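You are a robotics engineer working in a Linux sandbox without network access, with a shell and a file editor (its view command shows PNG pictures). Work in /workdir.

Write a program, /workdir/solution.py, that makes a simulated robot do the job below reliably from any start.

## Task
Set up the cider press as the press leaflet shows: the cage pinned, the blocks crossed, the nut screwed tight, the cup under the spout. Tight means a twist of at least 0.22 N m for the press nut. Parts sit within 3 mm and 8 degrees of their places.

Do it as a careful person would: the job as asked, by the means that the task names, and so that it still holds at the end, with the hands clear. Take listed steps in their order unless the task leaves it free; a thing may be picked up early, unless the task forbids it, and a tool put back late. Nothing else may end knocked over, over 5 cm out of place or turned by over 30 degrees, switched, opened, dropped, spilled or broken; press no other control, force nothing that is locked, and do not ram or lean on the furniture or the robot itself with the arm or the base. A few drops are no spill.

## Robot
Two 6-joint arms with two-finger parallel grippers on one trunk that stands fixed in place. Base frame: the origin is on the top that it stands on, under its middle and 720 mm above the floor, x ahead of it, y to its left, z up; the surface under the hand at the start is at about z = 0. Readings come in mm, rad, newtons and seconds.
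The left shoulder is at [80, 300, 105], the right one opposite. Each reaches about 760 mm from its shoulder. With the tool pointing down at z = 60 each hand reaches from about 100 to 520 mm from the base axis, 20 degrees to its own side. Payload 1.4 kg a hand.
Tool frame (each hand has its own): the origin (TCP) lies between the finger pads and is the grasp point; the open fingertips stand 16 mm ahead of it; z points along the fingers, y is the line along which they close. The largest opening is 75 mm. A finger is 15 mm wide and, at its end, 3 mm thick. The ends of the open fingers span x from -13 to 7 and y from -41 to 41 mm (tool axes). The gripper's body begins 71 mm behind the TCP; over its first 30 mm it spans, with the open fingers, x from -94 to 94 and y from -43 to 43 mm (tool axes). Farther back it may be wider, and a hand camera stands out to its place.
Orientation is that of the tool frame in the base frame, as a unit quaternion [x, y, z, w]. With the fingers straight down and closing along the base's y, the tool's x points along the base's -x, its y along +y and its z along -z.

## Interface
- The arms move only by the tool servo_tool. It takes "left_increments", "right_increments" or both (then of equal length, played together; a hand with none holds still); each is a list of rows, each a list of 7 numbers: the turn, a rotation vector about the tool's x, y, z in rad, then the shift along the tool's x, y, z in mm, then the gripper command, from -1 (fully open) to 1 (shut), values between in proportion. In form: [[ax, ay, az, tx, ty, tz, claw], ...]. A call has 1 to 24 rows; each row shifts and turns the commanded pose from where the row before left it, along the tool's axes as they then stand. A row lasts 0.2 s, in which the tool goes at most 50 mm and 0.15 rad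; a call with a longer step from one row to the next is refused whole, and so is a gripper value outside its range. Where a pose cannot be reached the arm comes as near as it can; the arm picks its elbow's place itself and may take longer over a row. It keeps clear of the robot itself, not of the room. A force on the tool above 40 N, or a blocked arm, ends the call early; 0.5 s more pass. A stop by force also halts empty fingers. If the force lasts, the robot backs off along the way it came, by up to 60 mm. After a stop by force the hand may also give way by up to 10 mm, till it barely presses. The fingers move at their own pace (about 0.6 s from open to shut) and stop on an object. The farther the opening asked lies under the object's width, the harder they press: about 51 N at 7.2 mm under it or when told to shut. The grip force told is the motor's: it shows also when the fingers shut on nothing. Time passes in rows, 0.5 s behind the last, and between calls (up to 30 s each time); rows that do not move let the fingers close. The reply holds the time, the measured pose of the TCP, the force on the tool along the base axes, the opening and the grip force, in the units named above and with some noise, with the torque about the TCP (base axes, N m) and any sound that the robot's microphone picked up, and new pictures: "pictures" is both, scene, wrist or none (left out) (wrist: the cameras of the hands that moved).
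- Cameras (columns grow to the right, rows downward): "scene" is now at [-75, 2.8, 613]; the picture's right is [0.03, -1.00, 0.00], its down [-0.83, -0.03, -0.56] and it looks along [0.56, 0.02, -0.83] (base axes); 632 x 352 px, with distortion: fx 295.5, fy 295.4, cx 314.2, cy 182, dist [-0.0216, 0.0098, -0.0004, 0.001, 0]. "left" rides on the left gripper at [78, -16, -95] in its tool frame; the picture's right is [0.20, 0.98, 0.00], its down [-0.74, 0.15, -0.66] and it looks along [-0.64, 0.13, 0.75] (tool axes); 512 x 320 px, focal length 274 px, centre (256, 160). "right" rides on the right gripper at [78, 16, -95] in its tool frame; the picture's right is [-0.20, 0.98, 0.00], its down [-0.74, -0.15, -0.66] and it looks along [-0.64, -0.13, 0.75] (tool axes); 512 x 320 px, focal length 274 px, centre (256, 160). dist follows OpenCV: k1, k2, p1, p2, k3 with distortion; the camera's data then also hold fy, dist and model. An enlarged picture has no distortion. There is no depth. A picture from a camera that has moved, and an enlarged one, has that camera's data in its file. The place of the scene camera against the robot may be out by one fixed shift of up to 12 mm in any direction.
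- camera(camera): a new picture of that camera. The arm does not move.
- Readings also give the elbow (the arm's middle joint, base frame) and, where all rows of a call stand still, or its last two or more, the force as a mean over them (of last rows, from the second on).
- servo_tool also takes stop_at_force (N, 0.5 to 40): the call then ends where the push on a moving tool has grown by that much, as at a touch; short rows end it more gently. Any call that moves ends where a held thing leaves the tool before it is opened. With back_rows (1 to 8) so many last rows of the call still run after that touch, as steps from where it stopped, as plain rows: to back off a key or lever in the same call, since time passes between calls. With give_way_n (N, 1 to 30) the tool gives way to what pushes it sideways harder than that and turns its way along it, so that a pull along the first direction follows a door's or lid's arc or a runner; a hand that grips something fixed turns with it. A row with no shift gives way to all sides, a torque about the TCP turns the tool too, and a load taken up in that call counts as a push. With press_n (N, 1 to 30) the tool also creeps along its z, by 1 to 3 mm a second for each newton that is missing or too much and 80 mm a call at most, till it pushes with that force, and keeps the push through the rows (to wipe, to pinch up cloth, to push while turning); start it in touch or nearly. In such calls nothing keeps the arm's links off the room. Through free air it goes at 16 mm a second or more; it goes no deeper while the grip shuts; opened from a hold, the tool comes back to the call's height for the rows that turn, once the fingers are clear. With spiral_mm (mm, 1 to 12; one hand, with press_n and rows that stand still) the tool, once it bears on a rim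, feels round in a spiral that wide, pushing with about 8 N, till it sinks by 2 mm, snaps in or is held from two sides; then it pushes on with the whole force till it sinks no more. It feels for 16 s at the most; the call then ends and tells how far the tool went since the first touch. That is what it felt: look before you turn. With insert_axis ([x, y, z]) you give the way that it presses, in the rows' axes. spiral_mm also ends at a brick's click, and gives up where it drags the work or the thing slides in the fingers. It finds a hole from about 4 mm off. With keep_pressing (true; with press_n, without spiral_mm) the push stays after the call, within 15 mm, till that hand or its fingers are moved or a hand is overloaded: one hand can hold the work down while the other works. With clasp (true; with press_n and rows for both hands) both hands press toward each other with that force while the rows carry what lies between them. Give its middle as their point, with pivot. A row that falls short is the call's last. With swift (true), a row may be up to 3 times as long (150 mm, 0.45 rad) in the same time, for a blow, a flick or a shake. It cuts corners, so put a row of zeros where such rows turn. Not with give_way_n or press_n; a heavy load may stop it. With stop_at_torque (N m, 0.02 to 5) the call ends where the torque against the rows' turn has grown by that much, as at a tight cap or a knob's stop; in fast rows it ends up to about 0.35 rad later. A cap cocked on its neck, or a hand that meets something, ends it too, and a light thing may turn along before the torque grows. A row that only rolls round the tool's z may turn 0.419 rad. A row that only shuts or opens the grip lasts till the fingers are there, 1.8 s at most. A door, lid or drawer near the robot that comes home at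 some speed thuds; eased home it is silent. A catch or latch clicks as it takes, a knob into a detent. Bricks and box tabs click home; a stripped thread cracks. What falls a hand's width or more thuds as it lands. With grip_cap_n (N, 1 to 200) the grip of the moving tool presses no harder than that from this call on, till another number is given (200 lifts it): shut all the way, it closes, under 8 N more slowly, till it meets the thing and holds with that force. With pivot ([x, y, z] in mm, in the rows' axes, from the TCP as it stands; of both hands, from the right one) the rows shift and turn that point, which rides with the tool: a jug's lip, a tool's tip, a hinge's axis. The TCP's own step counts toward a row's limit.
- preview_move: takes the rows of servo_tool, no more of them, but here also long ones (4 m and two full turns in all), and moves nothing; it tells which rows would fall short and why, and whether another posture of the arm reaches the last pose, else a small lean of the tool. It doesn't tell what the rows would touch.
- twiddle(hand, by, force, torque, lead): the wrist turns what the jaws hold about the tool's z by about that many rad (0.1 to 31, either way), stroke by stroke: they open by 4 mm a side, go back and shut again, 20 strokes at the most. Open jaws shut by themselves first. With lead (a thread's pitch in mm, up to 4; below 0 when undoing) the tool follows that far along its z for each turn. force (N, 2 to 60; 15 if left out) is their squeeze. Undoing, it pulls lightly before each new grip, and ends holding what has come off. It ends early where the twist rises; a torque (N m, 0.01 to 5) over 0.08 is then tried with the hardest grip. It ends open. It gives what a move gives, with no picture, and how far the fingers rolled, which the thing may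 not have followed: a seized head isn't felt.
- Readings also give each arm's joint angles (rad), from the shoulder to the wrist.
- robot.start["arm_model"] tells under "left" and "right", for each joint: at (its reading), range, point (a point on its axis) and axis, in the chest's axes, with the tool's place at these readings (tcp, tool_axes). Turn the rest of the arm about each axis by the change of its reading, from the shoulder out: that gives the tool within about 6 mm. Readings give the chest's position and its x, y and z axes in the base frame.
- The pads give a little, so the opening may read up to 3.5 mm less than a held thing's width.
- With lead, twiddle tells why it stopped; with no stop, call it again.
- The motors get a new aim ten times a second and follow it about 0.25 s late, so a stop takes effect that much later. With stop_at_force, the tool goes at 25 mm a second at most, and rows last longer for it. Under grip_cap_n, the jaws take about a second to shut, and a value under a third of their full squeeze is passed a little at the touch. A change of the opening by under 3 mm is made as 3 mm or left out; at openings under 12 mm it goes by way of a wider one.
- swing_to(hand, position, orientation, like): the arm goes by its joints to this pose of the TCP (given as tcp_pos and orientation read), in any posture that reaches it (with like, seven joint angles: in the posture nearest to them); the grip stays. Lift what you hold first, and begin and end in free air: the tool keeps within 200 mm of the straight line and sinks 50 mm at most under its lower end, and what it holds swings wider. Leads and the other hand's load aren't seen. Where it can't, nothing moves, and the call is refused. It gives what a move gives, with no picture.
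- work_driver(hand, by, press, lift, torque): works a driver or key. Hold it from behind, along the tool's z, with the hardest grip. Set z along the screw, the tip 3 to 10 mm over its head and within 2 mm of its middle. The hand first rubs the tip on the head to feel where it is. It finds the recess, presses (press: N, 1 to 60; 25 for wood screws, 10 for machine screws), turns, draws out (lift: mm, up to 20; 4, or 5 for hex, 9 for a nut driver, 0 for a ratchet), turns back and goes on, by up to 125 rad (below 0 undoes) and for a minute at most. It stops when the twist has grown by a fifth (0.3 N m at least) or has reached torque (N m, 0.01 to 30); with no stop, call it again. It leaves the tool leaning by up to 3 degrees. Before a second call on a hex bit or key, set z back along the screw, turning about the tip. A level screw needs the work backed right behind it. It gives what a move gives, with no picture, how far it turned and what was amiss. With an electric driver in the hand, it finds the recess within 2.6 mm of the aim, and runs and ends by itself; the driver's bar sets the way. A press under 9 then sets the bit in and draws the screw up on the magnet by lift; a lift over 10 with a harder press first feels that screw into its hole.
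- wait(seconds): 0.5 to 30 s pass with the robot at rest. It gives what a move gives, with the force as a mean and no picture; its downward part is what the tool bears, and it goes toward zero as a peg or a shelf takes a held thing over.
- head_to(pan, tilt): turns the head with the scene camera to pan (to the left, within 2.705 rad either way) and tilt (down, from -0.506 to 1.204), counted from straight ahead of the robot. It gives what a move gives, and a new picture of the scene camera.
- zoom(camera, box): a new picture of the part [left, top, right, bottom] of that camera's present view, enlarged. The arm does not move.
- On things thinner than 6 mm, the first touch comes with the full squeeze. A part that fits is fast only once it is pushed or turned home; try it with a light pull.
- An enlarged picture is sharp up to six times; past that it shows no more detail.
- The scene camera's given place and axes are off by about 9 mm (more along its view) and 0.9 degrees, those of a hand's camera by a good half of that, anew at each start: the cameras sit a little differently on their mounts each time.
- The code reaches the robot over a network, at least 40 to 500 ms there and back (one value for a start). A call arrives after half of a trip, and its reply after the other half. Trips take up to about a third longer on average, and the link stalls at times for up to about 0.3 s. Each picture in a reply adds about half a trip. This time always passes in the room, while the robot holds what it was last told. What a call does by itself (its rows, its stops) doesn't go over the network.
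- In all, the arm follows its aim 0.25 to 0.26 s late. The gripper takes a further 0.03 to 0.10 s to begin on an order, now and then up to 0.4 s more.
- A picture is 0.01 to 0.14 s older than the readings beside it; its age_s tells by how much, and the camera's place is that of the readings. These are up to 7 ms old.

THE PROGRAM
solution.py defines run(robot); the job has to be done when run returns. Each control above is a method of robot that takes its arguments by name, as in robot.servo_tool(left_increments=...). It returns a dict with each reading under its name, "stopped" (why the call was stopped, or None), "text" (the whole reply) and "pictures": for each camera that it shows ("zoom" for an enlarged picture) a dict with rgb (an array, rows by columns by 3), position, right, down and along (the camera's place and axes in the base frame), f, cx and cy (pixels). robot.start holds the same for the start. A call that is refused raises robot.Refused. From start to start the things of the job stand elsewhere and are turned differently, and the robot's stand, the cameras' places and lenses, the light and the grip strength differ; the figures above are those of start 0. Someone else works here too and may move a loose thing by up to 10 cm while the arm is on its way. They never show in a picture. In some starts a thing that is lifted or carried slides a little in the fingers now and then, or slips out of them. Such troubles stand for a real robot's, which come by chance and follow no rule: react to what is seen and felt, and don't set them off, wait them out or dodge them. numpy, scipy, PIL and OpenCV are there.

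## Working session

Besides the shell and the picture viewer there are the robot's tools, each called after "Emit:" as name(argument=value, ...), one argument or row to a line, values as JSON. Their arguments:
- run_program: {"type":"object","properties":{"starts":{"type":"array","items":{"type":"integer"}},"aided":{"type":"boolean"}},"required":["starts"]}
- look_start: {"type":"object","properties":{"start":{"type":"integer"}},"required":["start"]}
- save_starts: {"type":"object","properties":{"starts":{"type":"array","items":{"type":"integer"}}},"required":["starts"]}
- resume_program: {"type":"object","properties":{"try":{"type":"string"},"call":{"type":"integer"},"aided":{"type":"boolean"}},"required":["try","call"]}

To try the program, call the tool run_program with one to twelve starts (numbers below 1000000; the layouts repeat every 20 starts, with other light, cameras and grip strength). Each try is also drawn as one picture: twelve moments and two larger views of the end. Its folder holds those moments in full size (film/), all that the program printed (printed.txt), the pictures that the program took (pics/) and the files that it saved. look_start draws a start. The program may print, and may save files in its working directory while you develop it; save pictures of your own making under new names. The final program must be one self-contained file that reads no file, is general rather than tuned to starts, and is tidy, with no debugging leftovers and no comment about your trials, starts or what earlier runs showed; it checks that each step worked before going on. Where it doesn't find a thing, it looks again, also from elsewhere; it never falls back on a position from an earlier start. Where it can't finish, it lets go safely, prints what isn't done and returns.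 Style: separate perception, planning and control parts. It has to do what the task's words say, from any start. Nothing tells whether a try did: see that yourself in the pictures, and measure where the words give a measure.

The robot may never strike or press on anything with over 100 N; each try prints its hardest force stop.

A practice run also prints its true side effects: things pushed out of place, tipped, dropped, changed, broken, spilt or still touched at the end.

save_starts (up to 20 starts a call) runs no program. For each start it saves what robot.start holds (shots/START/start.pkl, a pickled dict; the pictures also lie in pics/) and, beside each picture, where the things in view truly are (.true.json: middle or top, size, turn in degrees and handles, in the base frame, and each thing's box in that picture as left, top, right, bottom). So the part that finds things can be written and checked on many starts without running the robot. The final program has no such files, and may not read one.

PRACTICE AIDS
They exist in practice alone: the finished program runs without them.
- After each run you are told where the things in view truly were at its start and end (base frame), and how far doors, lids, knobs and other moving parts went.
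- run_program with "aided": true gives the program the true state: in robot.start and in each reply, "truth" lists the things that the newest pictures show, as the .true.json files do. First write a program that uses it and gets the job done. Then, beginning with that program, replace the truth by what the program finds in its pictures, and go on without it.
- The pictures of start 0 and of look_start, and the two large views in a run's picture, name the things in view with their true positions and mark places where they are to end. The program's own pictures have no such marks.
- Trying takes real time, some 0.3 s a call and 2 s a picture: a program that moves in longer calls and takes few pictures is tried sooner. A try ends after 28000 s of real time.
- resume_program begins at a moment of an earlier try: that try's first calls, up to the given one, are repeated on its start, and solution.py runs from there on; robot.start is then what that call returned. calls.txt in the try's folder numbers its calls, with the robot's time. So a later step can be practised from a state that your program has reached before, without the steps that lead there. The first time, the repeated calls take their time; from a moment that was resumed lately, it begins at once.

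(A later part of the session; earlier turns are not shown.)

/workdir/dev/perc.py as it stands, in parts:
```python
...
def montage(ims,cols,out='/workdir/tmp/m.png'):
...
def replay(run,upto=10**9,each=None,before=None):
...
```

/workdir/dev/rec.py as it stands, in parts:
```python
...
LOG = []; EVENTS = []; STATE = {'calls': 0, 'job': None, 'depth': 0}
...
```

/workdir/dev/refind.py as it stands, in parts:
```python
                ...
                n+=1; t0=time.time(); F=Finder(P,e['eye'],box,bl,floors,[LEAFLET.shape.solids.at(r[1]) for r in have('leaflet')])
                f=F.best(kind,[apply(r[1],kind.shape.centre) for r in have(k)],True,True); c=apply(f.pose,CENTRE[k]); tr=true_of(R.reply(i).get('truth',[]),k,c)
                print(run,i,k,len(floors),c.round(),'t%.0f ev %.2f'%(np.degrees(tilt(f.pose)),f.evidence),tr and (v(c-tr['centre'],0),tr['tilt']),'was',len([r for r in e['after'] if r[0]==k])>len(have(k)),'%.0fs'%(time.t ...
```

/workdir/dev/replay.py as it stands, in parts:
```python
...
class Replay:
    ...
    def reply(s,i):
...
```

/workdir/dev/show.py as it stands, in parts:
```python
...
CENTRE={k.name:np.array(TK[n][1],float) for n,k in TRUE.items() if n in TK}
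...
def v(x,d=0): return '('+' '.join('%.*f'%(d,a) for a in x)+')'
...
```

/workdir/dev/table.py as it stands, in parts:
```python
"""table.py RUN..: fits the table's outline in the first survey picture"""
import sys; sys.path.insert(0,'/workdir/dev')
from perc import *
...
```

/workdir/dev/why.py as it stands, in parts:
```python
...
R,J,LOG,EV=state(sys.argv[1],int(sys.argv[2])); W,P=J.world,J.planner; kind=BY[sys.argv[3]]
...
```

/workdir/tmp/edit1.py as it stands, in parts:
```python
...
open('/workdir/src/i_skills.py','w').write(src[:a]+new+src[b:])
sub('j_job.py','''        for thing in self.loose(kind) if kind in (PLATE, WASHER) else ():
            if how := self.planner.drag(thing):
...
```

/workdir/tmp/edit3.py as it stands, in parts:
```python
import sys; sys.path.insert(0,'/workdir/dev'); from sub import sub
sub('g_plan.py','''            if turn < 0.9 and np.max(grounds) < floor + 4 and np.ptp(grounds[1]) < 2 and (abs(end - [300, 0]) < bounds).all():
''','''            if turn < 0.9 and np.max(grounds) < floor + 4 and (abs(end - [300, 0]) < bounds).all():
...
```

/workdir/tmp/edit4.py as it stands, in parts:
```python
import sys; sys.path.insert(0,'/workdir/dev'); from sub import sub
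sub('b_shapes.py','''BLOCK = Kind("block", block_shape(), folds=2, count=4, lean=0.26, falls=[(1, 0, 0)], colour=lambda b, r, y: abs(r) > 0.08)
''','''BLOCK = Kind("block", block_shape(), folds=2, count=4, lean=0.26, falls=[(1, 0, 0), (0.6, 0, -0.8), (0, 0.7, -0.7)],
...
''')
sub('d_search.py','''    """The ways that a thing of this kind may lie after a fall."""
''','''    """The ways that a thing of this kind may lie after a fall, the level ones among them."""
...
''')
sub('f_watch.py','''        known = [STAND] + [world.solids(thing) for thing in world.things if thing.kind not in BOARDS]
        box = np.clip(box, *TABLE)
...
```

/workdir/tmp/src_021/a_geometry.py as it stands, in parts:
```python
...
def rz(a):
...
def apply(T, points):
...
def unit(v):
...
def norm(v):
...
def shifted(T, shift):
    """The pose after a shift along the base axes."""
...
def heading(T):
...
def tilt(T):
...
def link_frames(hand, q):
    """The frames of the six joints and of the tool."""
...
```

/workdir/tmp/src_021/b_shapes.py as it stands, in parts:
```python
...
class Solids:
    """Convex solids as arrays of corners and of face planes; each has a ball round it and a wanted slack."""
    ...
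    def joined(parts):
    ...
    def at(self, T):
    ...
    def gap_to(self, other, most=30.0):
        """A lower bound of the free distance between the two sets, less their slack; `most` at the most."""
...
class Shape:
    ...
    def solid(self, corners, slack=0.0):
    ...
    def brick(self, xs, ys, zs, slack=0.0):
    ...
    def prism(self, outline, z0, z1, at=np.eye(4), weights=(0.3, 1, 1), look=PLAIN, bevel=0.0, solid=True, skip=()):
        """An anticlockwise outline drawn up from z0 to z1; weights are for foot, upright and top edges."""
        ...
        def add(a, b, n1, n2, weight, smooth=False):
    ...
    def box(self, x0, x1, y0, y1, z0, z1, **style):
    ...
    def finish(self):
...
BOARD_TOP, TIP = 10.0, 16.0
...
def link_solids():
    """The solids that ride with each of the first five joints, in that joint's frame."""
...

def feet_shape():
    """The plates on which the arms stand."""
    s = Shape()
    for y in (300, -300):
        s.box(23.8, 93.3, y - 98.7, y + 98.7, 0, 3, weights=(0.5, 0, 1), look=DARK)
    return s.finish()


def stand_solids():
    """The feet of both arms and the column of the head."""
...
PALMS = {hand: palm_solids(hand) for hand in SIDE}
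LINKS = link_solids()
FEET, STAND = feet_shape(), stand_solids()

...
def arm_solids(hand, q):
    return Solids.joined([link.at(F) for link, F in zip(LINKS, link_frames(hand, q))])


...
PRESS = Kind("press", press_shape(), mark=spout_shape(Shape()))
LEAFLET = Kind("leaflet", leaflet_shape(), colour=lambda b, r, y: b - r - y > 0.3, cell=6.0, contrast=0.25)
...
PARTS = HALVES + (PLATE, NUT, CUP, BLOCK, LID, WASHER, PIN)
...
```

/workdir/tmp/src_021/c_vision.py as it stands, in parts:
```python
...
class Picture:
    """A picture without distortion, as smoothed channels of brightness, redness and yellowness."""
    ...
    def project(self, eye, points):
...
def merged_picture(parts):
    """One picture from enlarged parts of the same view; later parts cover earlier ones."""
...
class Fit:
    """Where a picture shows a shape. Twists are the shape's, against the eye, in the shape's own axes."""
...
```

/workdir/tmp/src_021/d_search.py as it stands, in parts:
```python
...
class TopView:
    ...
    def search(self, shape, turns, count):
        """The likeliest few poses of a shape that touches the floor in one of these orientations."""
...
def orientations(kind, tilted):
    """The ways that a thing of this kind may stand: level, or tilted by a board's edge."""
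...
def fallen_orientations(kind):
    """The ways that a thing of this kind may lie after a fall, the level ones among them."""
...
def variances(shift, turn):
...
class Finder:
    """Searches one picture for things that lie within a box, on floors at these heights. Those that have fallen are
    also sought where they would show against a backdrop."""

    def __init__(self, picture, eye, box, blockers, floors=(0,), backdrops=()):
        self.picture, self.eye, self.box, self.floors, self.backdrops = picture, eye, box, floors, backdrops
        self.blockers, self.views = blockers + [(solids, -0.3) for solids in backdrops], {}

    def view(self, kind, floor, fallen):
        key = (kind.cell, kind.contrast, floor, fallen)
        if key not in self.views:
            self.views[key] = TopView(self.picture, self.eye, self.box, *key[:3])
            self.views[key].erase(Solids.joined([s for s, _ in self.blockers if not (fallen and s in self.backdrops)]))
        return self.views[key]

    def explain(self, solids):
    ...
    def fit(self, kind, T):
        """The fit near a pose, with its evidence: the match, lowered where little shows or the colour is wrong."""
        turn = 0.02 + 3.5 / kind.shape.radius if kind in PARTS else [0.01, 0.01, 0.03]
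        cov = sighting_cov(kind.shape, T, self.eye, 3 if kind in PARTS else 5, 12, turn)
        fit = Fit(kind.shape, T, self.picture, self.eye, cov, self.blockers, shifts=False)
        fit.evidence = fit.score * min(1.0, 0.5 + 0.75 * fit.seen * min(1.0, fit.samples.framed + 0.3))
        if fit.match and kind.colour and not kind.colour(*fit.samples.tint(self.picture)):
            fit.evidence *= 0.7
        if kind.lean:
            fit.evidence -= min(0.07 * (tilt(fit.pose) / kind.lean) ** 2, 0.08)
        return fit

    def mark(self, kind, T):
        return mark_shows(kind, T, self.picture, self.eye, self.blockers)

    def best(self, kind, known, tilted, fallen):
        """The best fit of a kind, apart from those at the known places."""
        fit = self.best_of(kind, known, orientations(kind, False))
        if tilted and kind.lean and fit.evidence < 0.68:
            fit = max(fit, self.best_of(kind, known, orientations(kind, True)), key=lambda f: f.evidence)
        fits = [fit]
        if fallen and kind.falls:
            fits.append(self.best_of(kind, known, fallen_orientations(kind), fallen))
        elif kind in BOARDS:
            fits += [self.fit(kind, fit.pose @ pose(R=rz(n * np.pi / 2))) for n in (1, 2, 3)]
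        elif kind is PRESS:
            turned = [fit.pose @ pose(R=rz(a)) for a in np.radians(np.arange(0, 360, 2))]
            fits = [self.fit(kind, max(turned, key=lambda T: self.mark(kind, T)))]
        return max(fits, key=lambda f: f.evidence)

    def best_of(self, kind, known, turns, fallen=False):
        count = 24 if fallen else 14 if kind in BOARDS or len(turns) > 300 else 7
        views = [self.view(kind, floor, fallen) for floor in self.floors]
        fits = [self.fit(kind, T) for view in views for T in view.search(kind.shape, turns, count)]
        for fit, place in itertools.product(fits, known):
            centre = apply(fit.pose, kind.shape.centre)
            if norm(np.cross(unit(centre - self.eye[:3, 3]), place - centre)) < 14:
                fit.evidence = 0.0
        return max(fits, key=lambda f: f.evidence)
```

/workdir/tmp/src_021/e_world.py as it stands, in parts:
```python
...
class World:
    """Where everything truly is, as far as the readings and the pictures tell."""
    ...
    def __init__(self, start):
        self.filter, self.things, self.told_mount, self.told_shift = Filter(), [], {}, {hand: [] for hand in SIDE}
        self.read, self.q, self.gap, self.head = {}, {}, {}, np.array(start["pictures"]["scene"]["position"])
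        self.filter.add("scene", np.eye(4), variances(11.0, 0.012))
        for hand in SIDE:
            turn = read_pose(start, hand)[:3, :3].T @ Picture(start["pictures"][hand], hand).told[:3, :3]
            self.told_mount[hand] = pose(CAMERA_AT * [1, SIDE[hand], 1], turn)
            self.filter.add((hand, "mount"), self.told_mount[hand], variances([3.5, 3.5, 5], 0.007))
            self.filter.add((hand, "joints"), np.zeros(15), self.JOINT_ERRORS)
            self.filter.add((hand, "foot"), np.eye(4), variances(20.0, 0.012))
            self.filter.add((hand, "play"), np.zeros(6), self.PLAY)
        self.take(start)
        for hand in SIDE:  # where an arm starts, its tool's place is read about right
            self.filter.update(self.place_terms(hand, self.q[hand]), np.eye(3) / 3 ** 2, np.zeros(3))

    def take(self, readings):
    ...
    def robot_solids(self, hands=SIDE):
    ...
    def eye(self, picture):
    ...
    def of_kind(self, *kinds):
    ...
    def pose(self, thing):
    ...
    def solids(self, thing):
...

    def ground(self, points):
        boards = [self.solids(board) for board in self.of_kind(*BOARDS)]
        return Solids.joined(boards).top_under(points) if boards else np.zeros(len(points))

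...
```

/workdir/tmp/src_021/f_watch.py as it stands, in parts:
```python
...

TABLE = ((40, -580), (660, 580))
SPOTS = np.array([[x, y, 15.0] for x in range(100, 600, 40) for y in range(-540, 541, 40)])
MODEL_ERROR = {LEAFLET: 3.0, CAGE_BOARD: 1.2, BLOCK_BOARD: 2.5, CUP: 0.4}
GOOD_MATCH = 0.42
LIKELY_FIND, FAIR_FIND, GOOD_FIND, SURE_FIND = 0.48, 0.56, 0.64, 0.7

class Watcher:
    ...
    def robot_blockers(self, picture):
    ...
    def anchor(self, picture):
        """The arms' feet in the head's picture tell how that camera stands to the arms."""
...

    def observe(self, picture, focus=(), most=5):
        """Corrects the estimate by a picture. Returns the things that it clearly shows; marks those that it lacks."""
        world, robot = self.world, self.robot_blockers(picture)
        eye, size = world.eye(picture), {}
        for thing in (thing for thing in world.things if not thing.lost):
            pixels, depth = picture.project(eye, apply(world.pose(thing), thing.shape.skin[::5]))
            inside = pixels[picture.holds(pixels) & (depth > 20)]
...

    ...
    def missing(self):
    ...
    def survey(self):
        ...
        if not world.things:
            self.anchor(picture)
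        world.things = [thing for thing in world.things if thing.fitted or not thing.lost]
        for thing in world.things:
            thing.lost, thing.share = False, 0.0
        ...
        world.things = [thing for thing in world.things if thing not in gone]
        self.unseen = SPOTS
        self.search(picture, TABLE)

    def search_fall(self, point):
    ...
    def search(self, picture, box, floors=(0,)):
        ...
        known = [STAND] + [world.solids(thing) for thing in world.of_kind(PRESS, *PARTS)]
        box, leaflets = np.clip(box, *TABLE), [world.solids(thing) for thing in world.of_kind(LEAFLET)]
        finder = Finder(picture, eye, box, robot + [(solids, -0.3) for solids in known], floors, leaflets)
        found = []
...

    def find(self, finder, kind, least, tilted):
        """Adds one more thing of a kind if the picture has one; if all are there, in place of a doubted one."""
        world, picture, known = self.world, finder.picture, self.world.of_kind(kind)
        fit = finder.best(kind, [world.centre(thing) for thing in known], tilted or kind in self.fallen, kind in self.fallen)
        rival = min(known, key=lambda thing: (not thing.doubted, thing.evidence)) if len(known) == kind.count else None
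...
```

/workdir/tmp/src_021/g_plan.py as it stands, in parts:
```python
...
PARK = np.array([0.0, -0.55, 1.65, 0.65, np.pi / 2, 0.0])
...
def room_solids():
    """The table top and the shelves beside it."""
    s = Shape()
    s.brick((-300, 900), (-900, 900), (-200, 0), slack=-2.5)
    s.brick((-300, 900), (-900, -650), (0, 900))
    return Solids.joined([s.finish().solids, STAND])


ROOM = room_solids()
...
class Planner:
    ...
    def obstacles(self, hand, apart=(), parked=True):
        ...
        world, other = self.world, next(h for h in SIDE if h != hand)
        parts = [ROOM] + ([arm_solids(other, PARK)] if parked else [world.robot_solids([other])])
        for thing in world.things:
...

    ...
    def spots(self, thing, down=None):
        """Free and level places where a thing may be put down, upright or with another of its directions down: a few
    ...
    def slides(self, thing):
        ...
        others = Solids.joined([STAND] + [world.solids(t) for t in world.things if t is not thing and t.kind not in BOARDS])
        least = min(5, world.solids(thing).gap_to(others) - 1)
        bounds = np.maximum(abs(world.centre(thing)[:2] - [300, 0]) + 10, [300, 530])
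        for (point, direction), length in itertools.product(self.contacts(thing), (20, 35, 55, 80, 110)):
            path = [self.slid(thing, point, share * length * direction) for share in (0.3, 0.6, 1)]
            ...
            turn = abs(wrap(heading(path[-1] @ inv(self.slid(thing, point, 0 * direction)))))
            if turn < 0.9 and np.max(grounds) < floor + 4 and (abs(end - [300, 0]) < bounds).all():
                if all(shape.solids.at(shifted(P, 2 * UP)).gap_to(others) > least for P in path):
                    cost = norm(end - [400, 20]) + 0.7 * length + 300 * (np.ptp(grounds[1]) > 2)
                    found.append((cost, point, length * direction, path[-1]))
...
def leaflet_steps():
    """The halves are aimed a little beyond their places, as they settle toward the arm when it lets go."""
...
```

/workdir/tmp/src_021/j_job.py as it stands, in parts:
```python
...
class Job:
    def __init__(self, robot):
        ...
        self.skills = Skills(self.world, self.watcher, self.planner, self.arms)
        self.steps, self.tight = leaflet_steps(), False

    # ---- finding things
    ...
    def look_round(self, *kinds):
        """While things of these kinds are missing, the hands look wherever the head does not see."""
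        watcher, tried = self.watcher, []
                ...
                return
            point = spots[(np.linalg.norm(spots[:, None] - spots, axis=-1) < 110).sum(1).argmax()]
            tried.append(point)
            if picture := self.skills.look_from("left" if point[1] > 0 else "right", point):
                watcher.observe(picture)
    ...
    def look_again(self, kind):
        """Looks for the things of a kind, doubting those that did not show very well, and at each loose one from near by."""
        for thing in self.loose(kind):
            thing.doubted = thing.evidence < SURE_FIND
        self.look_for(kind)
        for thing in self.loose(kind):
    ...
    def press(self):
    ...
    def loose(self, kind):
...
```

```bash
cd /workdir; export OMP_NUM_THREADS=1 OPENBLAS_NUM_THREADS=1; cat > tmp/edit22.py <<'EOF'
import sys; sys.path.insert(0,'/workdir/dev'); from sub import sub
sub('b_shapes.py','''def feet_shape():''','''def housing_solids():
    """The first joint's housing as it truly is; the arm keeps its own hand clear of a larger box."""
    s = Shape()
    s.solid([[x, y, z] for x, z in ((-38, -60), (40, -60), (40, 10), (18, 33), (-38, 33)) for y in (-40, 40)], slack=10)
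    return s.finish().solids


def table_shape():
    s = Shape()
    s.prism([(-400, -600), (400, -600), (400, 400), (200, 600), (-400, 600)], -25, 0, weights=(0, 0, 1), skip=(4,))
    return s.finish()


def feet_shape():''')
sub('b_shapes.py','''LINKS = link_solids()
FEET, STAND = feet_shape(), stand_solids()''','''LINKS, HOUSING = link_solids(), housing_solids()
TABLE, FEET, STAND = table_shape(), feet_shape(), stand_solids()''')
sub('b_shapes.py','''for link, F in zip(LINKS, link_frames(hand, q))])''','''for link, F in zip([HOUSING, *LINKS[1:]], link_frames(hand, q))])''')

sub('d_search.py','''    """Searches one picture for things that lie within a box, on floors at these heights. Those that have fallen are
    also sought where they would show against a backdrop."""

    def __init__(self, picture, eye, box, blockers, floors=(0,), backdrops=()):
        self.picture, self.eye, self.box, self.floors, self.backdrops = picture, eye, box, floors, backdrops
        self.blockers, self.views = blockers + [(solids, -0.3) for solids in backdrops], {}
''','''    """Searches one picture for things that lie within a box, on floors at these heights, where `allowed` lets them.
    Those that have fallen are also sought where they would show against a backdrop."""

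    def __init__(self, picture, eye, box, blockers, allowed, floors=(0,), backdrops=()):
        self.picture, self.eye, self.box, self.floors, self.backdrops = picture, eye, box, floors, backdrops
        self.blockers, self.allowed, self.views = blockers + [(solids, -0.3) for solids in backdrops], allowed, {}
''')
sub('d_search.py','''    def best(self, kind, known, tilted, fallen):
        """The best fit of a kind, apart from those at the known places."""
        fit = self.best_of(kind, known, orientations(kind, False))
        if tilted and kind.lean and fit.evidence < 0.68:
            fit = max(fit, self.best_of(kind, known, orientations(kind, True)), key=lambda f: f.evidence)
        fits = [fit]
        if fallen and kind.falls:
            fits.append(self.best_of(kind, known, fallen_orientations(kind), fallen))''','''    def best(self, kind, tilted, fallen):
        fit = self.best_of(kind, orientations(kind, False))
        if tilted and kind.lean and fit.evidence < 0.68:
            fit = max(fit, self.best_of(kind, orientations(kind, True)), key=lambda f: f.evidence)
        fits = [fit]
        if fallen and kind.falls:
            fits.append(self.best_of(kind, fallen_orientations(kind), fallen))''')
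sub('d_search.py','''    def best_of(self, kind, known, turns, fallen=False):''','''    def best_of(self, kind, turns, fallen=False):''')
sub('d_search.py','''        fits = [self.fit(kind, T) for view in views for T in view.search(kind.shape, turns, count)]
        for fit, place in itertools.product(fits, known):
            centre = apply(fit.pose, kind.shape.centre)
            if norm(np.cross(unit(centre - self.eye[:3, 3]), place - centre)) < 14:
                fit.evidence = 0.0
        return max(fits, key=lambda f: f.evidence)''','''        return max((self.fit(kind, T) for view in views for T in view.search(kind.shape, turns, count)), key=lambda f: f.evidence)''')
sub('d_search.py','''            fit.evidence -= min(0.07 * (tilt(fit.pose) / kind.lean) ** 2, 0.08)
        return fit''','''            fit.evidence -= min(0.07 * (tilt(fit.pose) / kind.lean) ** 2, 0.08)
        if fit.evidence > 0 and not self.allowed(kind, fit.pose, self.eye[:3, 3]):
            fit.evidence = 0.0
        return fit''')

sub('e_world.py','''        self.filter.add("scene", np.eye(4), variances(11.0, 0.012))
''','''        self.table = pose([300, 0, 0])
        self.filter.add("scene", np.eye(4), variances(11.0, 0.012))
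''')
sub('e_world.py','''    def ground(self, points):''','''    def table_room(self, points):
        """How far inside the table's edges these points lie."""
        planes = TABLE.solids.at(self.table).planes[0]
        sides = planes[abs(planes[:, 2]) < 0.5]
        return -(points[..., :2] @ sides[:, :2].T + sides[:, 3]).max(-1)

    def ground(self, points):''')

sub('f_watch.py','''TABLE = ((40, -580), (660, 580))
SPOTS = np.array([[x, y, 15.0] for x in range(100, 600, 40) for y in range(-540, 541, 40)])
''','''REACHES = np.array([[40, -700], [680, 700]])
SPOTS = np.array([[x, y, 15.0] for x in range(100, 600, 40) for y in range(-660, 661, 40)])
''')
sub('f_watch.py','''    def observe(self, picture, focus=(), most=5):''','''    def find_table(self, picture):
        world, cov = self.world, variances([60, 60, 2], [0.003, 0.003, 0.02])
        fit = Fit(TABLE, world.table, picture, world.eye(picture), cov, self.robot_blockers(picture))
        if fit.match > GOOD_MATCH:
            world.table = pose(fit.pose[:3, 3] * [1, 1, 0], rz(heading(fit.pose)))

    def observe(self, picture, focus=(), most=5):''')
sub('f_watch.py','''            self.anchor(picture)
''','''            self.anchor(picture)
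            self.find_table(picture)
''')
sub('f_watch.py','''        self.unseen = SPOTS
        self.search(picture, TABLE)
''','''        self.unseen, corners = SPOTS[world.table_room(SPOTS) > 25], apply(world.table, TABLE.hull)[:, :2]
        self.search(picture, (corners.min(0), corners.max(0)))
''')
sub('f_watch.py','''        box, leaflets = np.clip(box, *TABLE), [world.solids(thing) for thing in world.of_kind(LEAFLET)]
        finder = Finder(picture, eye, box, robot + [(solids, -0.3) for solids in known], floors, leaflets)''','''        box, leaflets = np.clip(box, *REACHES), [world.solids(thing) for thing in world.of_kind(LEAFLET)]
        finder = Finder(picture, eye, box, robot + [(solids, -0.3) for solids in known], self.may_lie, floors, leaflets)''')
sub('f_watch.py','''    def find(self, finder, kind, least, tilted):''','''    def may_lie(self, kind, T, eye_at):
        """Tells whether a thing may be where it seems to show: on the table, apart from its like and not in another thing."""
        world, centre = self.world, apply(T, kind.shape.centre)
        ray, foot = unit(centre - eye_at), apply(T, kind.shape.hull)[:, 2].min()
        if world.table_room(centre) < -10 or any(norm(np.cross(ray, world.centre(t) - centre)) < 14 for t in world.of_kind(kind)):
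            return False
        others = [world.solids(t) for t in world.of_kind(PRESS, *PARTS) if not (t.kind is kind or t.doubted or t.lost)]
        resting = (kind.shape.solids.at(shifted(T, ray * (z - foot) / ray[2])) for z in (0, BOARD_TOP))
        return kind in self.fallen or kind not in PARTS or any(s.gap_to(Solids.joined([STAND, *others])) > -7 for s in resting)

    def find(self, finder, kind, least, tilted):''')
sub('f_watch.py','''        fit = finder.best(kind, [world.centre(thing) for thing in known], tilted or kind in self.fallen, kind in self.fallen)''','''        fit = finder.best(kind, tilted or kind in self.fallen, kind in self.fallen)''')

sub('g_plan.py','''    """The table top and the shelves beside it."""
    s = Shape()
    s.brick((-300, 900), (-900, 900), (-200, 0), slack=-2.5)
    s.brick((-300, 900), (-900, -650), (0, 900))
    return Solids.joined([s.finish().solids, STAND])''','''    """The table top and the shelves beside it, in the table's frame."""
    s = Shape()
    s.brick((-600, 600), (-900, 900), (-200, 0), slack=-2.5)
    s.brick((-600, 600), (-900, -628), (0, 900))
    return s.finish().solids''')
sub('g_plan.py','''        parts = [ROOM] + ([arm_solids(other, PARK)] if parked else [world.robot_solids([other])])''','''        parts = [ROOM.at(world.table), STAND, arm_solids(other, PARK) if parked else world.robot_solids([other])]''')
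sub('g_plan.py','''        least = min(5, world.solids(thing).gap_to(others) - 1)
        bounds = np.maximum(abs(world.centre(thing)[:2] - [300, 0]) + 10, [300, 530])
''','''        least, inside = min(5, world.solids(thing).gap_to(others) - 1), min(110, world.table_room(world.centre(thing)) - 3)
''')
sub('g_plan.py','''np.max(grounds) < floor + 4 and (abs(end - [300, 0]) < bounds).all():''','''np.max(grounds) < floor + 4 and world.table_room(end) > inside:''')
sub('g_plan.py','''cost = norm(end - [400, 20]) + 0.7 * length + 300''','''cost = norm(end - [400, 20]) + 0.7 * abs(length - 35) + 300''')

sub('j_job.py','''        self.steps, self.tight = leaflet_steps(), False
''','''        self.steps, self.tight, self.visited = leaflet_steps(), False, []
''')
sub('j_job.py','''        """While things of these kinds are missing, the hands look wherever the head does not see."""''','''        """While things of these kinds are missing, the hands look wherever the head does not see, at new places first."""''')
sub('j_job.py','''            point = spots[(np.linalg.norm(spots[:, None] - spots, axis=-1) < 110).sum(1).argmax()]
            tried.append(point)
''','''            visits = np.array([sum(norm(p - other) < 90 for other in self.visited) for p in spots])
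            point = spots[np.argmax((np.linalg.norm(spots[:, None] - spots, axis=-1) < 110).sum(1) - 10 * visits)]
            tried.append(point)
            self.visited.append(point)
''')
sub('j_job.py','''        """Looks for the things of a kind, doubting those that did not show very well, and at each loose one from near by."""
        for thing in self.loose(kind):
            thing.doubted = thing.evidence < SURE_FIND
''','''        """Looks for the things of a kind, doubting the loose ones more each time, and at each of those from near by."""
        for thing in self.loose(kind):
            thing.evidence -= 0.06
            thing.doubted = thing.evidence < GOOD_FIND
''')
sub('f_watch.py','''LIKELY_FIND, FAIR_FIND, GOOD_FIND, SURE_FIND = 0.48, 0.56, 0.64, 0.7''','''LIKELY_FIND, FAIR_FIND, GOOD_FIND = 0.48, 0.56, 0.64''')
EOF
python3 tmp/edit22.py; grep -n "SURE_FIND\|TABLE\b" src/*.py; cat build.py; cat dev/rec.py; grep -n "TABLE\|Finder(" dev/*.py | cut -c1-110
```

```text
src/b_shapes.py:405:TABLE, FEET, STAND = table_shape(), feet_shape(), stand_solids()
src/e_world.py:256:        planes = TABLE.solids.at(self.table).planes[0]
src/f_watch.py:76:        fit = Fit(TABLE, world.table, picture, world.eye(picture), cov, self.robot_blockers(picture))
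src/f_watch.py:218:        self.unseen, corners = SPOTS[world.table_room(SPOTS) > 25], apply(world.table, TABLE.hull)[:, :2]
"""build.py [addon.py ...]: joins src/*.py (and, for practice, add-ons) into solution.py"""
import glob, sys
text = "".join(open(f).read() for f in sorted(glob.glob("/workdir/src/*.py")))
for f in sys.argv[1:]:
    text += "\n\n" + open(f).read()
compile(text, "solution.py", "exec")
open("/workdir/solution.py", "w").write(text)
print(len(text.splitlines()), "lines")
# ---- practice add-on: watchdog + recorder
import signal, pickle, time, traceback
LOG = []; EVENTS = []; STATE = {'calls': 0, 'job': None, 'depth': 0}
class Recorder:
    def __init__(self, robot):
        self.robot, self.start, self.Refused = robot, robot.start, robot.Refused
        LOG.append(('start', {}, self.strip(robot.start)))
    def strip(self, r):
        e = {k: v for k, v in r.items() if k not in ('pictures', 'text')}
        e['pictures'] = {c: {k: v for k, v in p.items() if k != 'rgb'} for c, p in r.get('pictures', {}).items()}
        if r.get('stopped') or any(w in r.get('text', '') for w in ('sound', 'heard', 'microphone')): e['text'] = r.get('text')
        return e
    def __getattr__(self, name):
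        def call(**kw):
            STATE['calls'] += 1
            try: r = getattr(self.robot, name)(**kw)
            except self.Refused as e:
                LOG.append((name, kw, {'refused': str(e)})); raise
            LOG.append((name, kw, self.strip(r))); return r
        return call
def snapshot():
    w = STATE['job'].world
    return [(t.kind.name, w.pose(t), t.hand, t.lost, t.fitted, t.turns, t.fallen) for t in w.things]
def note(tag, **data):
    EVENTS.append(dict(tag=tag, call=STATE['calls'], **data))
def label_of(a):
    out = []
    for x in a:
        x = getattr(x, 'thing', x)
        out.append(x if isinstance(x, str) else str(getattr(x, 'name', None) or getattr(getattr(x, 'kind', None), 'name', '')))
    return ' '.join(filter(None, out))
def traced(cls, name):
    inner = getattr(cls, name)
    def outer(self, *a, **k):
        t = time.process_time(); label = label_of(a)
        if a and isinstance(a[0], Transfer): label += ' %s %.1f%s' % (a[0].hand, a[0].cost, ' via' * (a[0].spot is not None))
        note('>' + name, label=label)
        try: return inner(self, *a, **k)
        except Trouble as e: note('!' + name, label=str(e)); raise
        finally: note('<' + name, label=label, cpu=time.process_time() - t)
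    setattr(cls, name, outer)
def pack(x):
    w = STATE['job'].world
    if isinstance(x, Thing): return {'thing': w.things.index(x) if x in w.things else None}
    if isinstance(x, Picture): return {'picture': x.camera}
    return type(x)(map(pack, x)) if isinstance(x, (list, tuple)) else x
def logged(cls, name):
    inner = getattr(cls, name)
    def outer(self, *a, **k):
        top = not STATE['depth'] and STATE['job']
        if top: e = dict(tag='op', op=name, args=pack(a), kw=k, before=snapshot(), fallen=[x.name for x in STATE['job'].watcher.fallen])
        STATE['depth'] += 1
        try: r = inner(self, *a, **k)
        finally: STATE['depth'] -= 1
        if top:
            w = STATE['job'].world
            EVENTS.append(dict(e, call=STATE['calls'], after=snapshot(), result=pack(r), tools={h: w.tool(h) for h in SIDE}, joints={h: w.filter.value[h, 'joints'].copy() for h in SIDE}, feet={h: w.filter.value[h, 'foot'].copy() for h in SIDE},
                               eye=next((w.eye(x) for x in a if isinstance(x, Picture)), w.eye(Picture(self.scene, 'scene')) if name == 'survey' else None)))
        return r
    setattr(cls, name, outer)
def recorded(robot, main, limit=10500):
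    def boom(*a): raise RuntimeError('watchdog')
    signal.signal(signal.SIGALRM, boom); signal.alarm(limit)
    for name in ('begin', 'do', 'recover', 'look_for', 'look_again', 'screw', 'adjust', 'review', 'make_room', 'leave'): traced(Job, name)
    for name in ('take', 'lower', 'land', 'let_go', 'drag', 'stir', 'stroke', 'set_down', 'withdraw'): traced(Skills, name)
    for name in ('observe', 'calibrate', 'survey', 'search', 'find_turn'): logged(Watcher, name)
    for name in ('turn_frame', 'attach', 'detach', 'jolt', 'loosen', 'seat'): logged(World, name)
    try:
        STATE['job'] = job = Job(Recorder(robot)); main(job)
    except Exception: print(traceback.format_exc()[-700:])
    signal.alarm(0)
    pickle.dump((LOG, EVENTS), open('log.pkl', 'wb'))
def start_id(robot):
    return {295.5: 0, 276.4: 1, 238.8: 2, 282.9: 3, 229.6: 4, 272.0: 5, 234.1: 6, 251.2: 7, 238.6: 8, 248.5: 9, 271.7: 10, 229.5: 11, 240.0: 12, 230.0: 13, 253.5: 14, 244.6: 15, 296.8: 16, 221.0: 17, 282.1: 18, 275.8: 19}.get(round(robot.start['pictures']['scene']['f'], 1), -1)
def run(robot):
    recorded(robot, lambda job: job.run())
dev/det0.py:20:    F=Finder(P,P.told,[(60,-580),(660,580)],[(robot_solids(t['s']['r']),3)]); things=[]; print(
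dev/finds.py:23:            f=Finder(P,e['eye'],np.array(TABLE),bl).fit(kind,T)
dev/refind.py:9:            i=e['call']; P=Picture(R.reply(i)['pictures']['zoom'],'scene'); box=np.clip(e['arg
dev/refind.py:15:                n+=1; t0=time.time(); F=Finder(P,e['eye'],box,bl,floors,[LEAFLET.shape.solids
```

```bash
cd /workdir; export OMP_NUM_THREADS=1 OPENBLAS_NUM_THREADS=1; python3 build.py dev/rec.py; cd dev; sed -i 's/Finder(P,e\[.eye.\],np.array(TABLE),bl)/Finder(P,e["eye"],REACHES,bl,lambda *a:True)/' finds.py; sed -i "s/\*TABLE)/*REACHES)/; s/F=Finder(P,e\['eye'\],box,bl,floors/F=Finder(P,e['eye'],box,bl,lambda k,T,at:all(norm(apply(T-r[1],k.shape.centre))>14 for r in have(k.name)),floors/; s/F.best(kind,\[apply(r\[1\],kind.shape.centre) for r in have(k)\],True,True)/F.best(kind,True,True)/" refind.py
cat > first.py <<'EOF'
"""first.py RUN..: the first survey again, with the present source"""
import sys; sys.path.insert(0,'/workdir/dev')
from perc import *
import time
for run in sys.argv[1:]:
    R=Replay(run); e=next(e for e in R.EV if e.get('op')=='survey'); t0=time.time()
    S=replay(run,e['call']); W=S.W
    truth=[t for k in range(0,e['call']+12) for t in R.LOG[k][2].get('truth',[])]
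    odd=[]
    for t in W.of_kind(*PARTS):
        c=apply(W.pose(t),CENTRE[t.kind.name]); off=min([norm(np.array(x['centre'])-c) for x in truth if x['name']==NAME[t.kind.name]],default=999)
        if off>14 or t.evidence<0.6: odd.append('%s %s off %.0f ev %.2f'%(t.kind.name,v(c),off,t.evidence))
    print(run,'table',v(W.table[:2,3]),'%.1f'%np.degrees(heading(W.table)),'missing',[k.name for k in S.V.missing()],'was',len(e['after']),'now',len(W.things),odd,'unseen',len(S.V.unseen),'%.0fs'%(time.time()-t0),flush=True)
EOF
L=$(ls ../runs | grep -E '^0(20|21)_'); (python3 first.py $(echo "$L" | sed -n '1~2p') > ../tmp/f0.txt 2>&1 & python3 first.py $(echo "$L" | sed -n '2~2p') > ../tmp/f1.txt 2>&1; wait); cat ../tmp/f0.txt ../tmp/f1.txt
```

```text
3116 lines
020_start80 table (269 -20) 0.0 missing [] was 18 now 18 [] unseen 120 6s
020_start82 table (320 -69) -0.0 missing ['cup'] was 18 now 18 ['cup (533 13 17) off 4 ev 0.50', 'lid (386 -471 26) off 2 ev 0.59', 'pin (314 152 45) off 1 ev 0.59', 'pin (260 148 45) off 0 ev 0.58'] unseen 141 7s
020_start85 table (319 -69) -0.0 missing ['lid'] was 18 now 18 ['lid (206 -452 26) off 3 ev 0.58', 'lid (393 -464 26) off 2 ev 0.56'] unseen 140 7s
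020_start89 table (319 -70) -0.0 missing [] was 18 now 18 ['lid (194 -466 23) off 2 ev 0.60', 'pin (255 166 45) off 1 ev 0.59'] unseen 125 6s
020_start94 table (318 -71) -0.1 missing [] was 18 now 18 ['pin (250 161 45) off 1 ev 0.58'] unseen 129 6s
020_start98 table (319 -70) -0.1 missing [] was 18 now 18 ['cup (465 -97 19) off 1 ev 0.57'] unseen 121 6s
021_start78 table (319 -70) -0.0 missing [] was 17 now 18 [] unseen 122 5s
021_start85 table (319 -69) -0.0 missing ['lid'] was 18 now 18 ['lid (206 -451 26) off 3 ev 0.58', 'lid (393 -464 26) off 2 ev 0.56'] unseen 140 6s
021_start88 table (362 -70) 0.1 missing [] was 17 now 18 [] unseen 128 6s
021_start91 table (318 -20) -0.1 missing [] was 18 now 18 [] unseen 134 5s
021_start93 table (319 -70) 0.1 missing [] was 18 now 18 [] unseen 129 6s
021_start96 table (319 -20) 0.1 missing [] was 17 now 18 [] unseen 136 5s
020_start81 table (318 -71) -0.0 missing [] was 18 now 18 ['lid (285 -494 27) off 1 ev 0.60'] unseen 126 8s
020_start84 table (320 -70) -0.0 missing ['cup'] was 18 now 18 ['cup (497 -9 17) off 4 ev 0.54', 'block (277 -337 19) off 2 ev 0.59'] unseen 144 9s
020_start86 table (319 -21) 0.1 missing [] was 18 now 18 ['lid (345 -463 26) off 1 ev 0.60'] unseen 142 5s
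020_start92 table (318 -71) -0.1 missing [] was 18 now 18 [] unseen 132 5s
020_start97 table (318 -70) 0.0 missing [] was 18 now 18 ['lid (333 -486 25) off 3 ev 0.59'] unseen 124 5s
020_start99 table (319 -69) -0.0 missing [] was 18 now 18 ['lid (356 -506 25) off 2 ev 0.58'] unseen 127 5s
021_start83 table (320 -70) 0.0 missing ['cup'] was 18 now 18 ['cup (515 109 18) off 3 ev 0.54', 'lid (283 -478 24) off 3 ev 0.59'] unseen 137 6s
021_start87 table (319 -70) 0.0 missing ['block'] was 17 now 17 ['cup (451 7 19) off 1 ev 0.59'] unseen 137 6s
021_start90 table (319 -70) 0.0 missing [] was 18 now 18 [] unseen 133 5s
021_start92 table (318 -71) 0.0 missing [] was 18 now 18 [] unseen 134 5s
021_start95 table (319 -69) -0.1 missing ['block', 'lid'] was 18 now 18 ['block (453 -173 21) off 10 ev 0.56', 'lid (289 -484 25) off 2 ev 0.53'] unseen 123 9s
021_start99 table (319 -69) 0.0 missing [] was 18 now 18 ['lid (357 -506 24) off 3 ev 0.59'] unseen 128 5s
```

```bash
cd /workdir; export OMP_NUM_THREADS=1 OPENBLAS_NUM_THREADS=1; python3 - <<'EOF'
import sys; sys.path.insert(0,'/workdir/dev'); from sub import sub
sub('f_watch.py','''        world, cov = self.world, variances([60, 60, 2], [0.003, 0.003, 0.02])
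        fit = Fit(TABLE, world.table, picture, world.eye(picture), cov, self.robot_blockers(picture))
''','''        world, cov, blockers = self.world, variances([15, 15, 2], [0.003, 0.003, 0.02]), self.robot_blockers(picture)
        guesses = [shifted(world.table, [x, y, 0]) for x, y in itertools.product(range(-120, 121, 40), repeat=2)]
        fit = max((Fit(TABLE, T, picture, world.eye(picture), cov, blockers, shifts=False) for T in guesses), key=lambda f: f.match)
''')
EOF
python3 build.py dev/rec.py; cd dev; cat > table.py <<'EOF'
"""table.py RUN..: fits the table's outline in the first survey picture"""
import sys; sys.path.insert(0,'/workdir/dev')
from perc import *
import time
out=[]
for run in sys.argv[1:]:
    R=Replay(run); e=next(e for e in R.EV if e.get('op')=='survey'); i=e['call']
    P=merged_picture([R.reply(k)['pictures']['zoom'] for k in range(i-6,i+1)])
    W=World(R.start); V=Watcher(R,W); W.take(next(R.LOG[k][2] for k in range(i,0,-1) if 'clock' in R.LOG[k][2])); V.anchor(P); t0=time.time(); V.find_table(P)
    out.append('%s %s %.1f'%(run.replace('_start','/'),v(W.table[:2,3]),np.degrees(heading(W.table))))
print(' | '.join(out),time.time()-t0)
EOF
python3 table.py $(ls ../runs | grep -E '^0(15|20|21)_')
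```

```text
3117 lines
015/1 (319 -69) -0.0 | 015/2 (318 -70) 0.1 | 015/28 (319 -71) -0.0 | 015/3 (319 -69) 0.1 | 015/4 (318 -71) -0.1 | 015/43 (319 -70) 0.0 | 015/56 (318 -20) 0.0 | 015/63 (319 -70) 0.1 | 015/67 (319 -70) 0.0 | 015/68 (320 -69) -0.0 | 015/75 (318 -71) -0.2 | 015/79 (319 -70) -0.0 | 020/80 (269 -20) 0.0 | 020/81 (318 -71) -0.0 | 020/82 (320 -69) -0.0 | 020/84 (320 -70) -0.0 | 020/85 (319 -69) -0.0 | 020/86 (319 -21) 0.1 | 020/89 (318 -71) -0.0 | 020/92 (318 -71) -0.1 | 020/94 (318 -71) -0.1 | 020/97 (318 -70) 0.0 | 020/98 (319 -70) -0.1 | 020/99 (319 -69) -0.0 | 021/78 (319 -70) -0.0 | 021/83 (320 -70) 0.0 | 021/85 (319 -69) -0.0 | 021/87 (319 -70) 0.0 | 021/88 (319 -71) 0.1 | 021/90 (319 -70) 0.0 | 021/91 (318 -20) -0.1 | 021/92 (318 -71) 0.0 | 021/93 (319 -70) 0.1 | 021/95 (319 -69) -0.1 | 021/96 (319 -20) 0.1 | 021/99 (319 -69) 0.0 0.8000776767730713
```

```bash
cd /workdir/dev; cat state.py why.py pushes.py moves2.py; sed -n 1,60p fake.py; cat ../runs/021_start85/printed.txt | head -20
```

```text
"""state(run, call): the job's estimate at a logged moment, on the kinematic stand-in"""
import sys; sys.path.insert(0,'/workdir/dev')
exec(open('/workdir/dev/fake.py').read().split("if __name__")[0])
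def state(run,call):
    LOG,EV=pickle.load(open(f'/workdir/runs/{run}/log.pkl','rb')); sid=int(run.split('start')[1])%20
    R,J=setup(sid); W=J.world; W.things=[]
    ops=[e for e in EV if e['tag']=='op' and e['call']<=call]; e=ops[-1]
    for n,T,h,lost,fitted,tn,fallen in e['after']:
        t=W.add(BY[n],T); t.lost,t.fitted,t.turns=lost,fitted,tn
    for h in SIDE:
        if 'joints' in e: W.filter.value[h,'joints']=e['joints'][h]; W.filter.value[h,'foot']=e['feet'][h] if 'feet' in e else np.eye(4); continue
        A,b=[],[]
        for o in ops[-120:]:
            r=next(c[2] for c in LOG[o['call']::-1] if h+'_tcp_pos' in c[2]); q=inverse(h,read_pose(r,h)); q2=inverse(h,o['tools'][h])
            if q is not None and q2 is not None: A.append(error_basis(q)); b.append(q2-q)
        A=np.vstack(A); b=np.hstack(b); W.filter.value[h,'joints']=np.linalg.solve(A.T@A+0.3*np.eye(15),A.T@b)
    for h in SIDE: R.T[h]=forward(h,PARK); W.arm_at(h,R.T[h],PARK)
    W.filter.cov*=1e-4
    return R,J,LOG,EV
"""why.py RUN CALL KIND: why a loose thing has no plan"""
import sys; exec(open('/workdir/dev/state.py').read())
import collections
R,J,LOG,EV=state(sys.argv[1],int(sys.argv[2])); W,P=J.world,J.planner; kind=BY[sys.argv[3]]
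step=[s for s in J.steps if s.kind is kind and not J.occupant(s)][0]
for t in J.loose(kind):
    T=W.pose(t); print(W.centre(t),'yaw %.0f tilt %.0f'%(np.degrees(heading(T)),np.degrees(tilt(T))))
    for least in (USUAL_ROOM,SCANT_ROOM):
        P.least_room=least; pick=P.pick_site(t); place=J.site(step,t)
        for name,site in (('pick',pick),('place',place)):
            for hand in SIDE:
                ch=[g for h,g in P.choices(t) if h==hand]; re=[(site.reach(hand,g),g) for g in ch if site.reach(hand,g)]
                cl=[max(site.clearance(hand,g,site.poses[i]) for c,i in r) for r,g in re]
                print(' ',least,name,hand,'grips',len(ch),'reach',len(re),'best clearance %.1f'%max(cl,default=-99),'ok',sum(c>least for c in cl))
        p=J.plan(step); print('  plan',p and (p.cost,p.spot is not None),'spots',len(list(P.spots(t))))
"""pushes.py RUN CALL KIND: the push for a loose thing"""
import sys; exec(open('/workdir/dev/state.py').read())
import time
R,J,LOG,EV=state(sys.argv[1],int(sys.argv[2])); W,P=J.world,J.planner; kind=BY[sys.argv[3]]
for t in J.loose(kind):
    T=W.pose(t); print(W.centre(t),'yaw %.0f tilt %.0f'%(np.degrees(heading(T)),np.degrees(tilt(T))))
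    t0=time.time(); sl=P.slides(t); print('slides',len(sl),'%.1fs'%(time.time()-t0))
    for least in (USUAL_ROOM,SCANT_ROOM):
        P.least_room=least; t0=time.time(); d=P.drag(t)
        print(least,'%.1fs'%(time.time()-t0), d and (d[0],apply(d[1],FINGERTIP).round(),d[1][:3,2].round(2),d[2].round(),apply(d[3],t.shape.centre).round(),round(np.degrees(heading(d[3])))))
        if d: break
import sys; exec(open('/workdir/dev/moves.py').read().rsplit("if __name__",1)[0])
import time
bad=[b for k in map(int,sys.argv[1:]) for b in pickle.load(open(f'/workdir/tmp/moves{k}.pkl','rb'))]; rows=[]
for sid,k,shift,which,how in bad:
    R,J,t,step=case(sid,k,shift,which); P,W=J.planner,J.world; t0=time.time()
    d=P.drag(t)
    if not d and how=='none': P.least_room=SCANT_ROOM; d=P.drag(t)
    rows.append((t.kind.name,bool(d),'%d(%d,%d,%d)y%d%s %.0fs'%(sid,*W.centre(t),np.degrees(heading(W.pose(t)))%180,' scant'*(how=='scant'),time.time()-t0),time.time()-t0))
for n in sorted({r[0] for r in rows}): print(n,'pushed',sum(r[1] for r in rows if r[0]==n),'longest %.0fs'%max(r[3] for r in rows if r[0]==n),'not:',' | '.join(r[2] for r in rows if r[0]==n and not r[1]))
"""fake.py starts..: runs the job on a kinematic stand-in, where the estimate is the truth"""
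import sys; sys.path.insert(0,'/workdir/dev')
from common import *
load_src('z', globals())
np.set_printoptions(precision=2, suppress=True, linewidth=170)
BY={k.name:k for k in KINDS}
class Refused(Exception): pass
class Fake:
    Refused=Refused
    def __init__(s,sid):
        s.start=pickle.load(open(f'/workdir/shots/{sid}/start.pkl','rb')); s.T={h:read_pose(s.start,h) for h in SIDE}; s.gap={h:75. for h in SIDE}; s.clock=0; s.width=0; s.calls=0; s.pics=0; s.torque=lambda:0
    def servo_tool(s,left_increments=None,right_increments=None,**kw):
        for h,rows in (('left',left_increments),('right',right_increments)):
            if not rows: continue
            assert 1<=len(rows)<=24,len(rows)
            for r in rows:
                assert norm(r[:3])<=0.15 and norm(r[3:6])<=50,r
                s.T[h]=moved(s.T[h],np.array(r[3:6]+r[:3])); q=inverse(h,s.T[h]); assert joint_room(q)>-0.01,(h,q)
                s.gap[h]=max(37.5*(1-r[6]),s.width if r[6]==1 else 0)
            s.clock+=0.2*len(rows)
        s.clock+=0.65; s.calls+=1; out={'stopped':'the torque grew' if 'stop_at_torque' in kw and s.torque() else None,'clock':s.clock,'text':''}
        for h in SIDE:
            T=s.T[h]
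            for _ in range(4): T=T@inv(braced(h,T,*s.J.arms.borne[h]))@s.T[h]
            out.update({h+'_tcp_pos':T[:3,3],h+'_orientation':Rotation.from_matrix(T[:3,:3]).as_quat(),h+'_finger_gap':s.gap[h],h+'_joint angles':np.insert(inverse(h,T),2,0),h+'_wrist_torque':[0,0,s.torque()],h+'_ft_force':[0,0,0]})
        return out
def seat(W,t):
    pts=apply(W.pose(t),t.shape.skin); W.filter.value[t]=shifted(W.pose(t),-UP*(pts[:,2]-W.ground(pts).clip(max=17 if t.kind is PLATE else 10)).min())
def setup(sid,log=None):
    R=Fake(sid); J=R.J=Job(R); W=J.world; V=J.watcher; log=[] if log is None else log
    for n,T in pickle.load(open(f'/workdir/tmp/L{sid}.pkl','rb')): W.add(BY[n],T)
    for t in W.things:
        if t.kind in PARTS: seat(W,t)
    V.unseen=V.unseen[:0]
    def pic(*a): R.pics+=1; R.clock+=0.5; return True
    def observe(p,focus=(),most=0): W.filter.cov*=0.3; return list(focus)
    V.survey=V.search_fall=V.aim_head=V.hand_picture=V.scene_picture=V.table_picture=V.find_turn=pic; V.calibrate=lambda p:0; V.observe=observe
    g=J.arms.shut
    def shut(hand,grip,sq): R.width=grip.width; return g(hand,grip,sq)
    J.arms.shut=shut; u=J.arms.set_gap
    def set_gap(hand,gap):
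        if gap: R.width=0
        u(hand,gap)
    J.arms.set_gap=set_gap; tk=J.skills.take
    def take(p):
        if p.spot is not None or p.cost>2.5: log.append('%s:%s%.1f%s'%(p.thing.kind.name[:4],p.hand[0],p.cost,'' if p.spot is None else ' via'))
        tk(p)
    J.skills.take=take; st=J.planner.stroke; si=J.planner.stir
    def stroke(n): r=st(n); log.append('%s%.0f'%(r[0][0],np.degrees(r[3]))); return r
    def stir(n): r=si(n); log.append('stir %s%.2f'%(r[0][0],math.acos(-r[1][2,2]))); return r
    J.planner.stroke,J.planner.stir=stroke,stir; vw=J.planner.view
    def view(h,p,d=330.): q=vw(h,p,d); log.append('v'+h[0]+'-'*(q is None)); return q
    J.planner.view=view
    R.torque=lambda: 0.8*any(t.turns and W.pose(t)[2,3]<W.pose(J.press())[2,3]+NUT_SEAT for t in W.things)
    return R,J
if __name__=='__main__':
    MOST_TROUBLES=3
    for sid in map(int,sys.argv[1:]):
        log=[]; R,J=setup(sid,log); t=time.process_time(); J.run(); print(sid,'clock %.0f calls %d pics %d cpu %.0f'%(R.clock,R.calls,R.pics,time.process_time()-t),' '.join(log),flush=True)
Trouble: the high-eyed half is not where it was.
Trouble: no block is found within reach.
Trouble: there is no room for the fingers at the block.
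Trouble: the block is not where it was.
Trouble: no block is found within reach.
Trouble: no block is found within reach.
Trouble: the block did not follow the finger.
Trouble: the block is not where it was.
Not done: the near upper block, the thrust plate, the washer, the press nut, the cup.
```

```bash
cd /workdir/dev; export OMP_NUM_THREADS=1 OPENBLAS_NUM_THREADS=1; python3 - <<'EOF'
s=open('fake.py').read()
s=s.replace("    V.unseen=V.unseen[:0]\n","    V.unseen=V.unseen[:0]; W.table=pose((W.pose(J.press())[:3,3]+[27,86,0])*[1,1,0])\n")
open('fake.py','w').write(s)
EOF
python3 show.py 021_start85 | grep -n -i "drag\|look_again" | head; (timeout 500 python3 moves2.py 1 2 > ../tmp/m2.txt 2>&1 &) ; timeout 200 python3 why.py 021_start85 640 block | head -30
```

```text
12:490>do near upper block 490>look_again block 490>look_for block 499>drag block right 511>drag block right 522!do no block is found within reach 522>recover 
13:532>do near upper block 532>look_again block 532>look_for block 541>drag block right 554>take block right 8.6 via 558!take there is no room for fingers at block 558>recover  568>look_again block 568>look_for block
14:577>do near upper block 577>look_again block 577>look_for block 587>drag block right 600>drag block right 612>take block right 2.1 614!take block is not where it was 614>recover 
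15:624>do near upper block 624>look_again block 624>look_for block 650!do no block is found within reach 650>recover  660>look_again block 660>look_for block
16:696>do near upper block 696>look_again block 696>look_for block 728!do no block is found within reach 728>recover 
17:738>do near upper block 738>look_again block 738>look_for block 769>drag block left 787!drag block did not follow finger 787>recover 
18:797>do near upper block 797>look_again block 797>look_for block 831>take block right 6.6 via 833!take block is not where it was 833>recover  843>leave 
```

```bash
cd /workdir/dev; export OMP_NUM_THREADS=1 OPENBLAS_NUM_THREADS=1; for c in 489 531 576; do timeout 200 python3 why.py 021_start85 $c block | grep -v " left \|place"; timeout 100 python3 pushes.py 021_start85 $c block | tail -2; done; sleep 120; cat ../tmp/m2.txt
```

```text
[ 406.28 -585.72   10.06] yaw 7 tilt 3
  -1.0 pick right grips 442 reach 265 best clearance 8.0 ok 251
  plan (np.float64(1.6059989815589175), False) spots 36
  -3.0 pick right grips 442 reach 265 best clearance 8.0 ok 251
  plan (np.float64(1.6059989815589175), False) spots 36
slides 41 0.3s
-1.0 0.5s ('right', array([ 366., -622.,   11.]), array([-0.04, -0.39, -0.92]), array([11., 33.,  0.]), array([ 421., -572.,   11.]), -25)
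[ 398.63 -597.06    7.07] yaw 9 tilt 3
  -1.0 pick right grips 442 reach 324 best clearance 8.0 ok 185
  plan (np.float64(2.0070968880427955), False) spots 36
  -3.0 pick right grips 442 reach 324 best clearance 8.0 ok 197
  plan (np.float64(2.0070968880427955), False) spots 36
slides 59 0.3s
-1.0 0.5s ('right', array([ 400., -635.,   11.]), array([ 0.12, -0.51, -0.85]), array([-5., 35.,  0.]), array([ 396., -563.,   11.]), -4)
[ 374.98 -596.72    9.81] yaw 11 tilt 3
  -1.0 pick right grips 442 reach 440 best clearance 8.0 ok 191
  plan (np.float64(2.0134555774275), False) spots 36
  -3.0 pick right grips 442 reach 440 best clearance 8.0 ok 201
  plan (np.float64(2.0134555774275), False) spots 36
slides 59 0.4s
-1.0 0.6s ('right', array([ 379., -634.,   11.]), array([ 0.1 , -0.51, -0.85]), array([-7., 34.,  0.]), array([ 370., -563.,   11.]), 2)
```

```bash
cd /workdir/dev; export OMP_NUM_THREADS=1 OPENBLAS_NUM_THREADS=1; cat > wall.py <<'EOF'
import sys; sys.path.insert(0,'/workdir/dev')
from perc import *
run=sys.argv[1]; R=Replay(run); ims=[]
for e in R.EV:
    if e.get('op')=='observe' and R.LOG[e['call']][0]=='camera' and R.LOG[e['call']][1]['camera']=='right' and e['eye'] is not None:
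        eye=e['eye']
        if eye[1,2]<-0.35 and eye[1,3]<-250 and all(norm((eye-o)[:3,3])>60 for o,_ in ims):
            P=Picture(R.reply(e['call'])['pictures']['right'],'right'); im=np.clip((P.rgb[:,:,::-1]/255.)**0.7*270,0,255).astype('u1'); im=cv2.resize(im,None,fx=1.5,fy=1.5)
            for y,z,col in ((-670,0,(0,255,0)),(-698,0,(255,255,0)),(-698,100,(255,0,255)),(-698,200,(0,0,255))):
                px,d=P.project(eye,[[x,y,z] for x in range(0,700,20)])
                for p,dd in zip(px,d):
                    if dd>30 and abs(p).max()<3000: cv2.circle(im,tuple(np.round(p*1.5).astype(int)),2,col,-1)
            cv2.putText(im,'%d %s'%(e['call'],v(eye[:3,3])),(3,16),0,0.6,(0,255,255),2); ims.append((eye,im))
print(len(ims)); montage([i for _,i in ims][:4],2)
EOF
python3 wall.py 021_start85; cat ../tmp/m2.txt
```

```text
7
```

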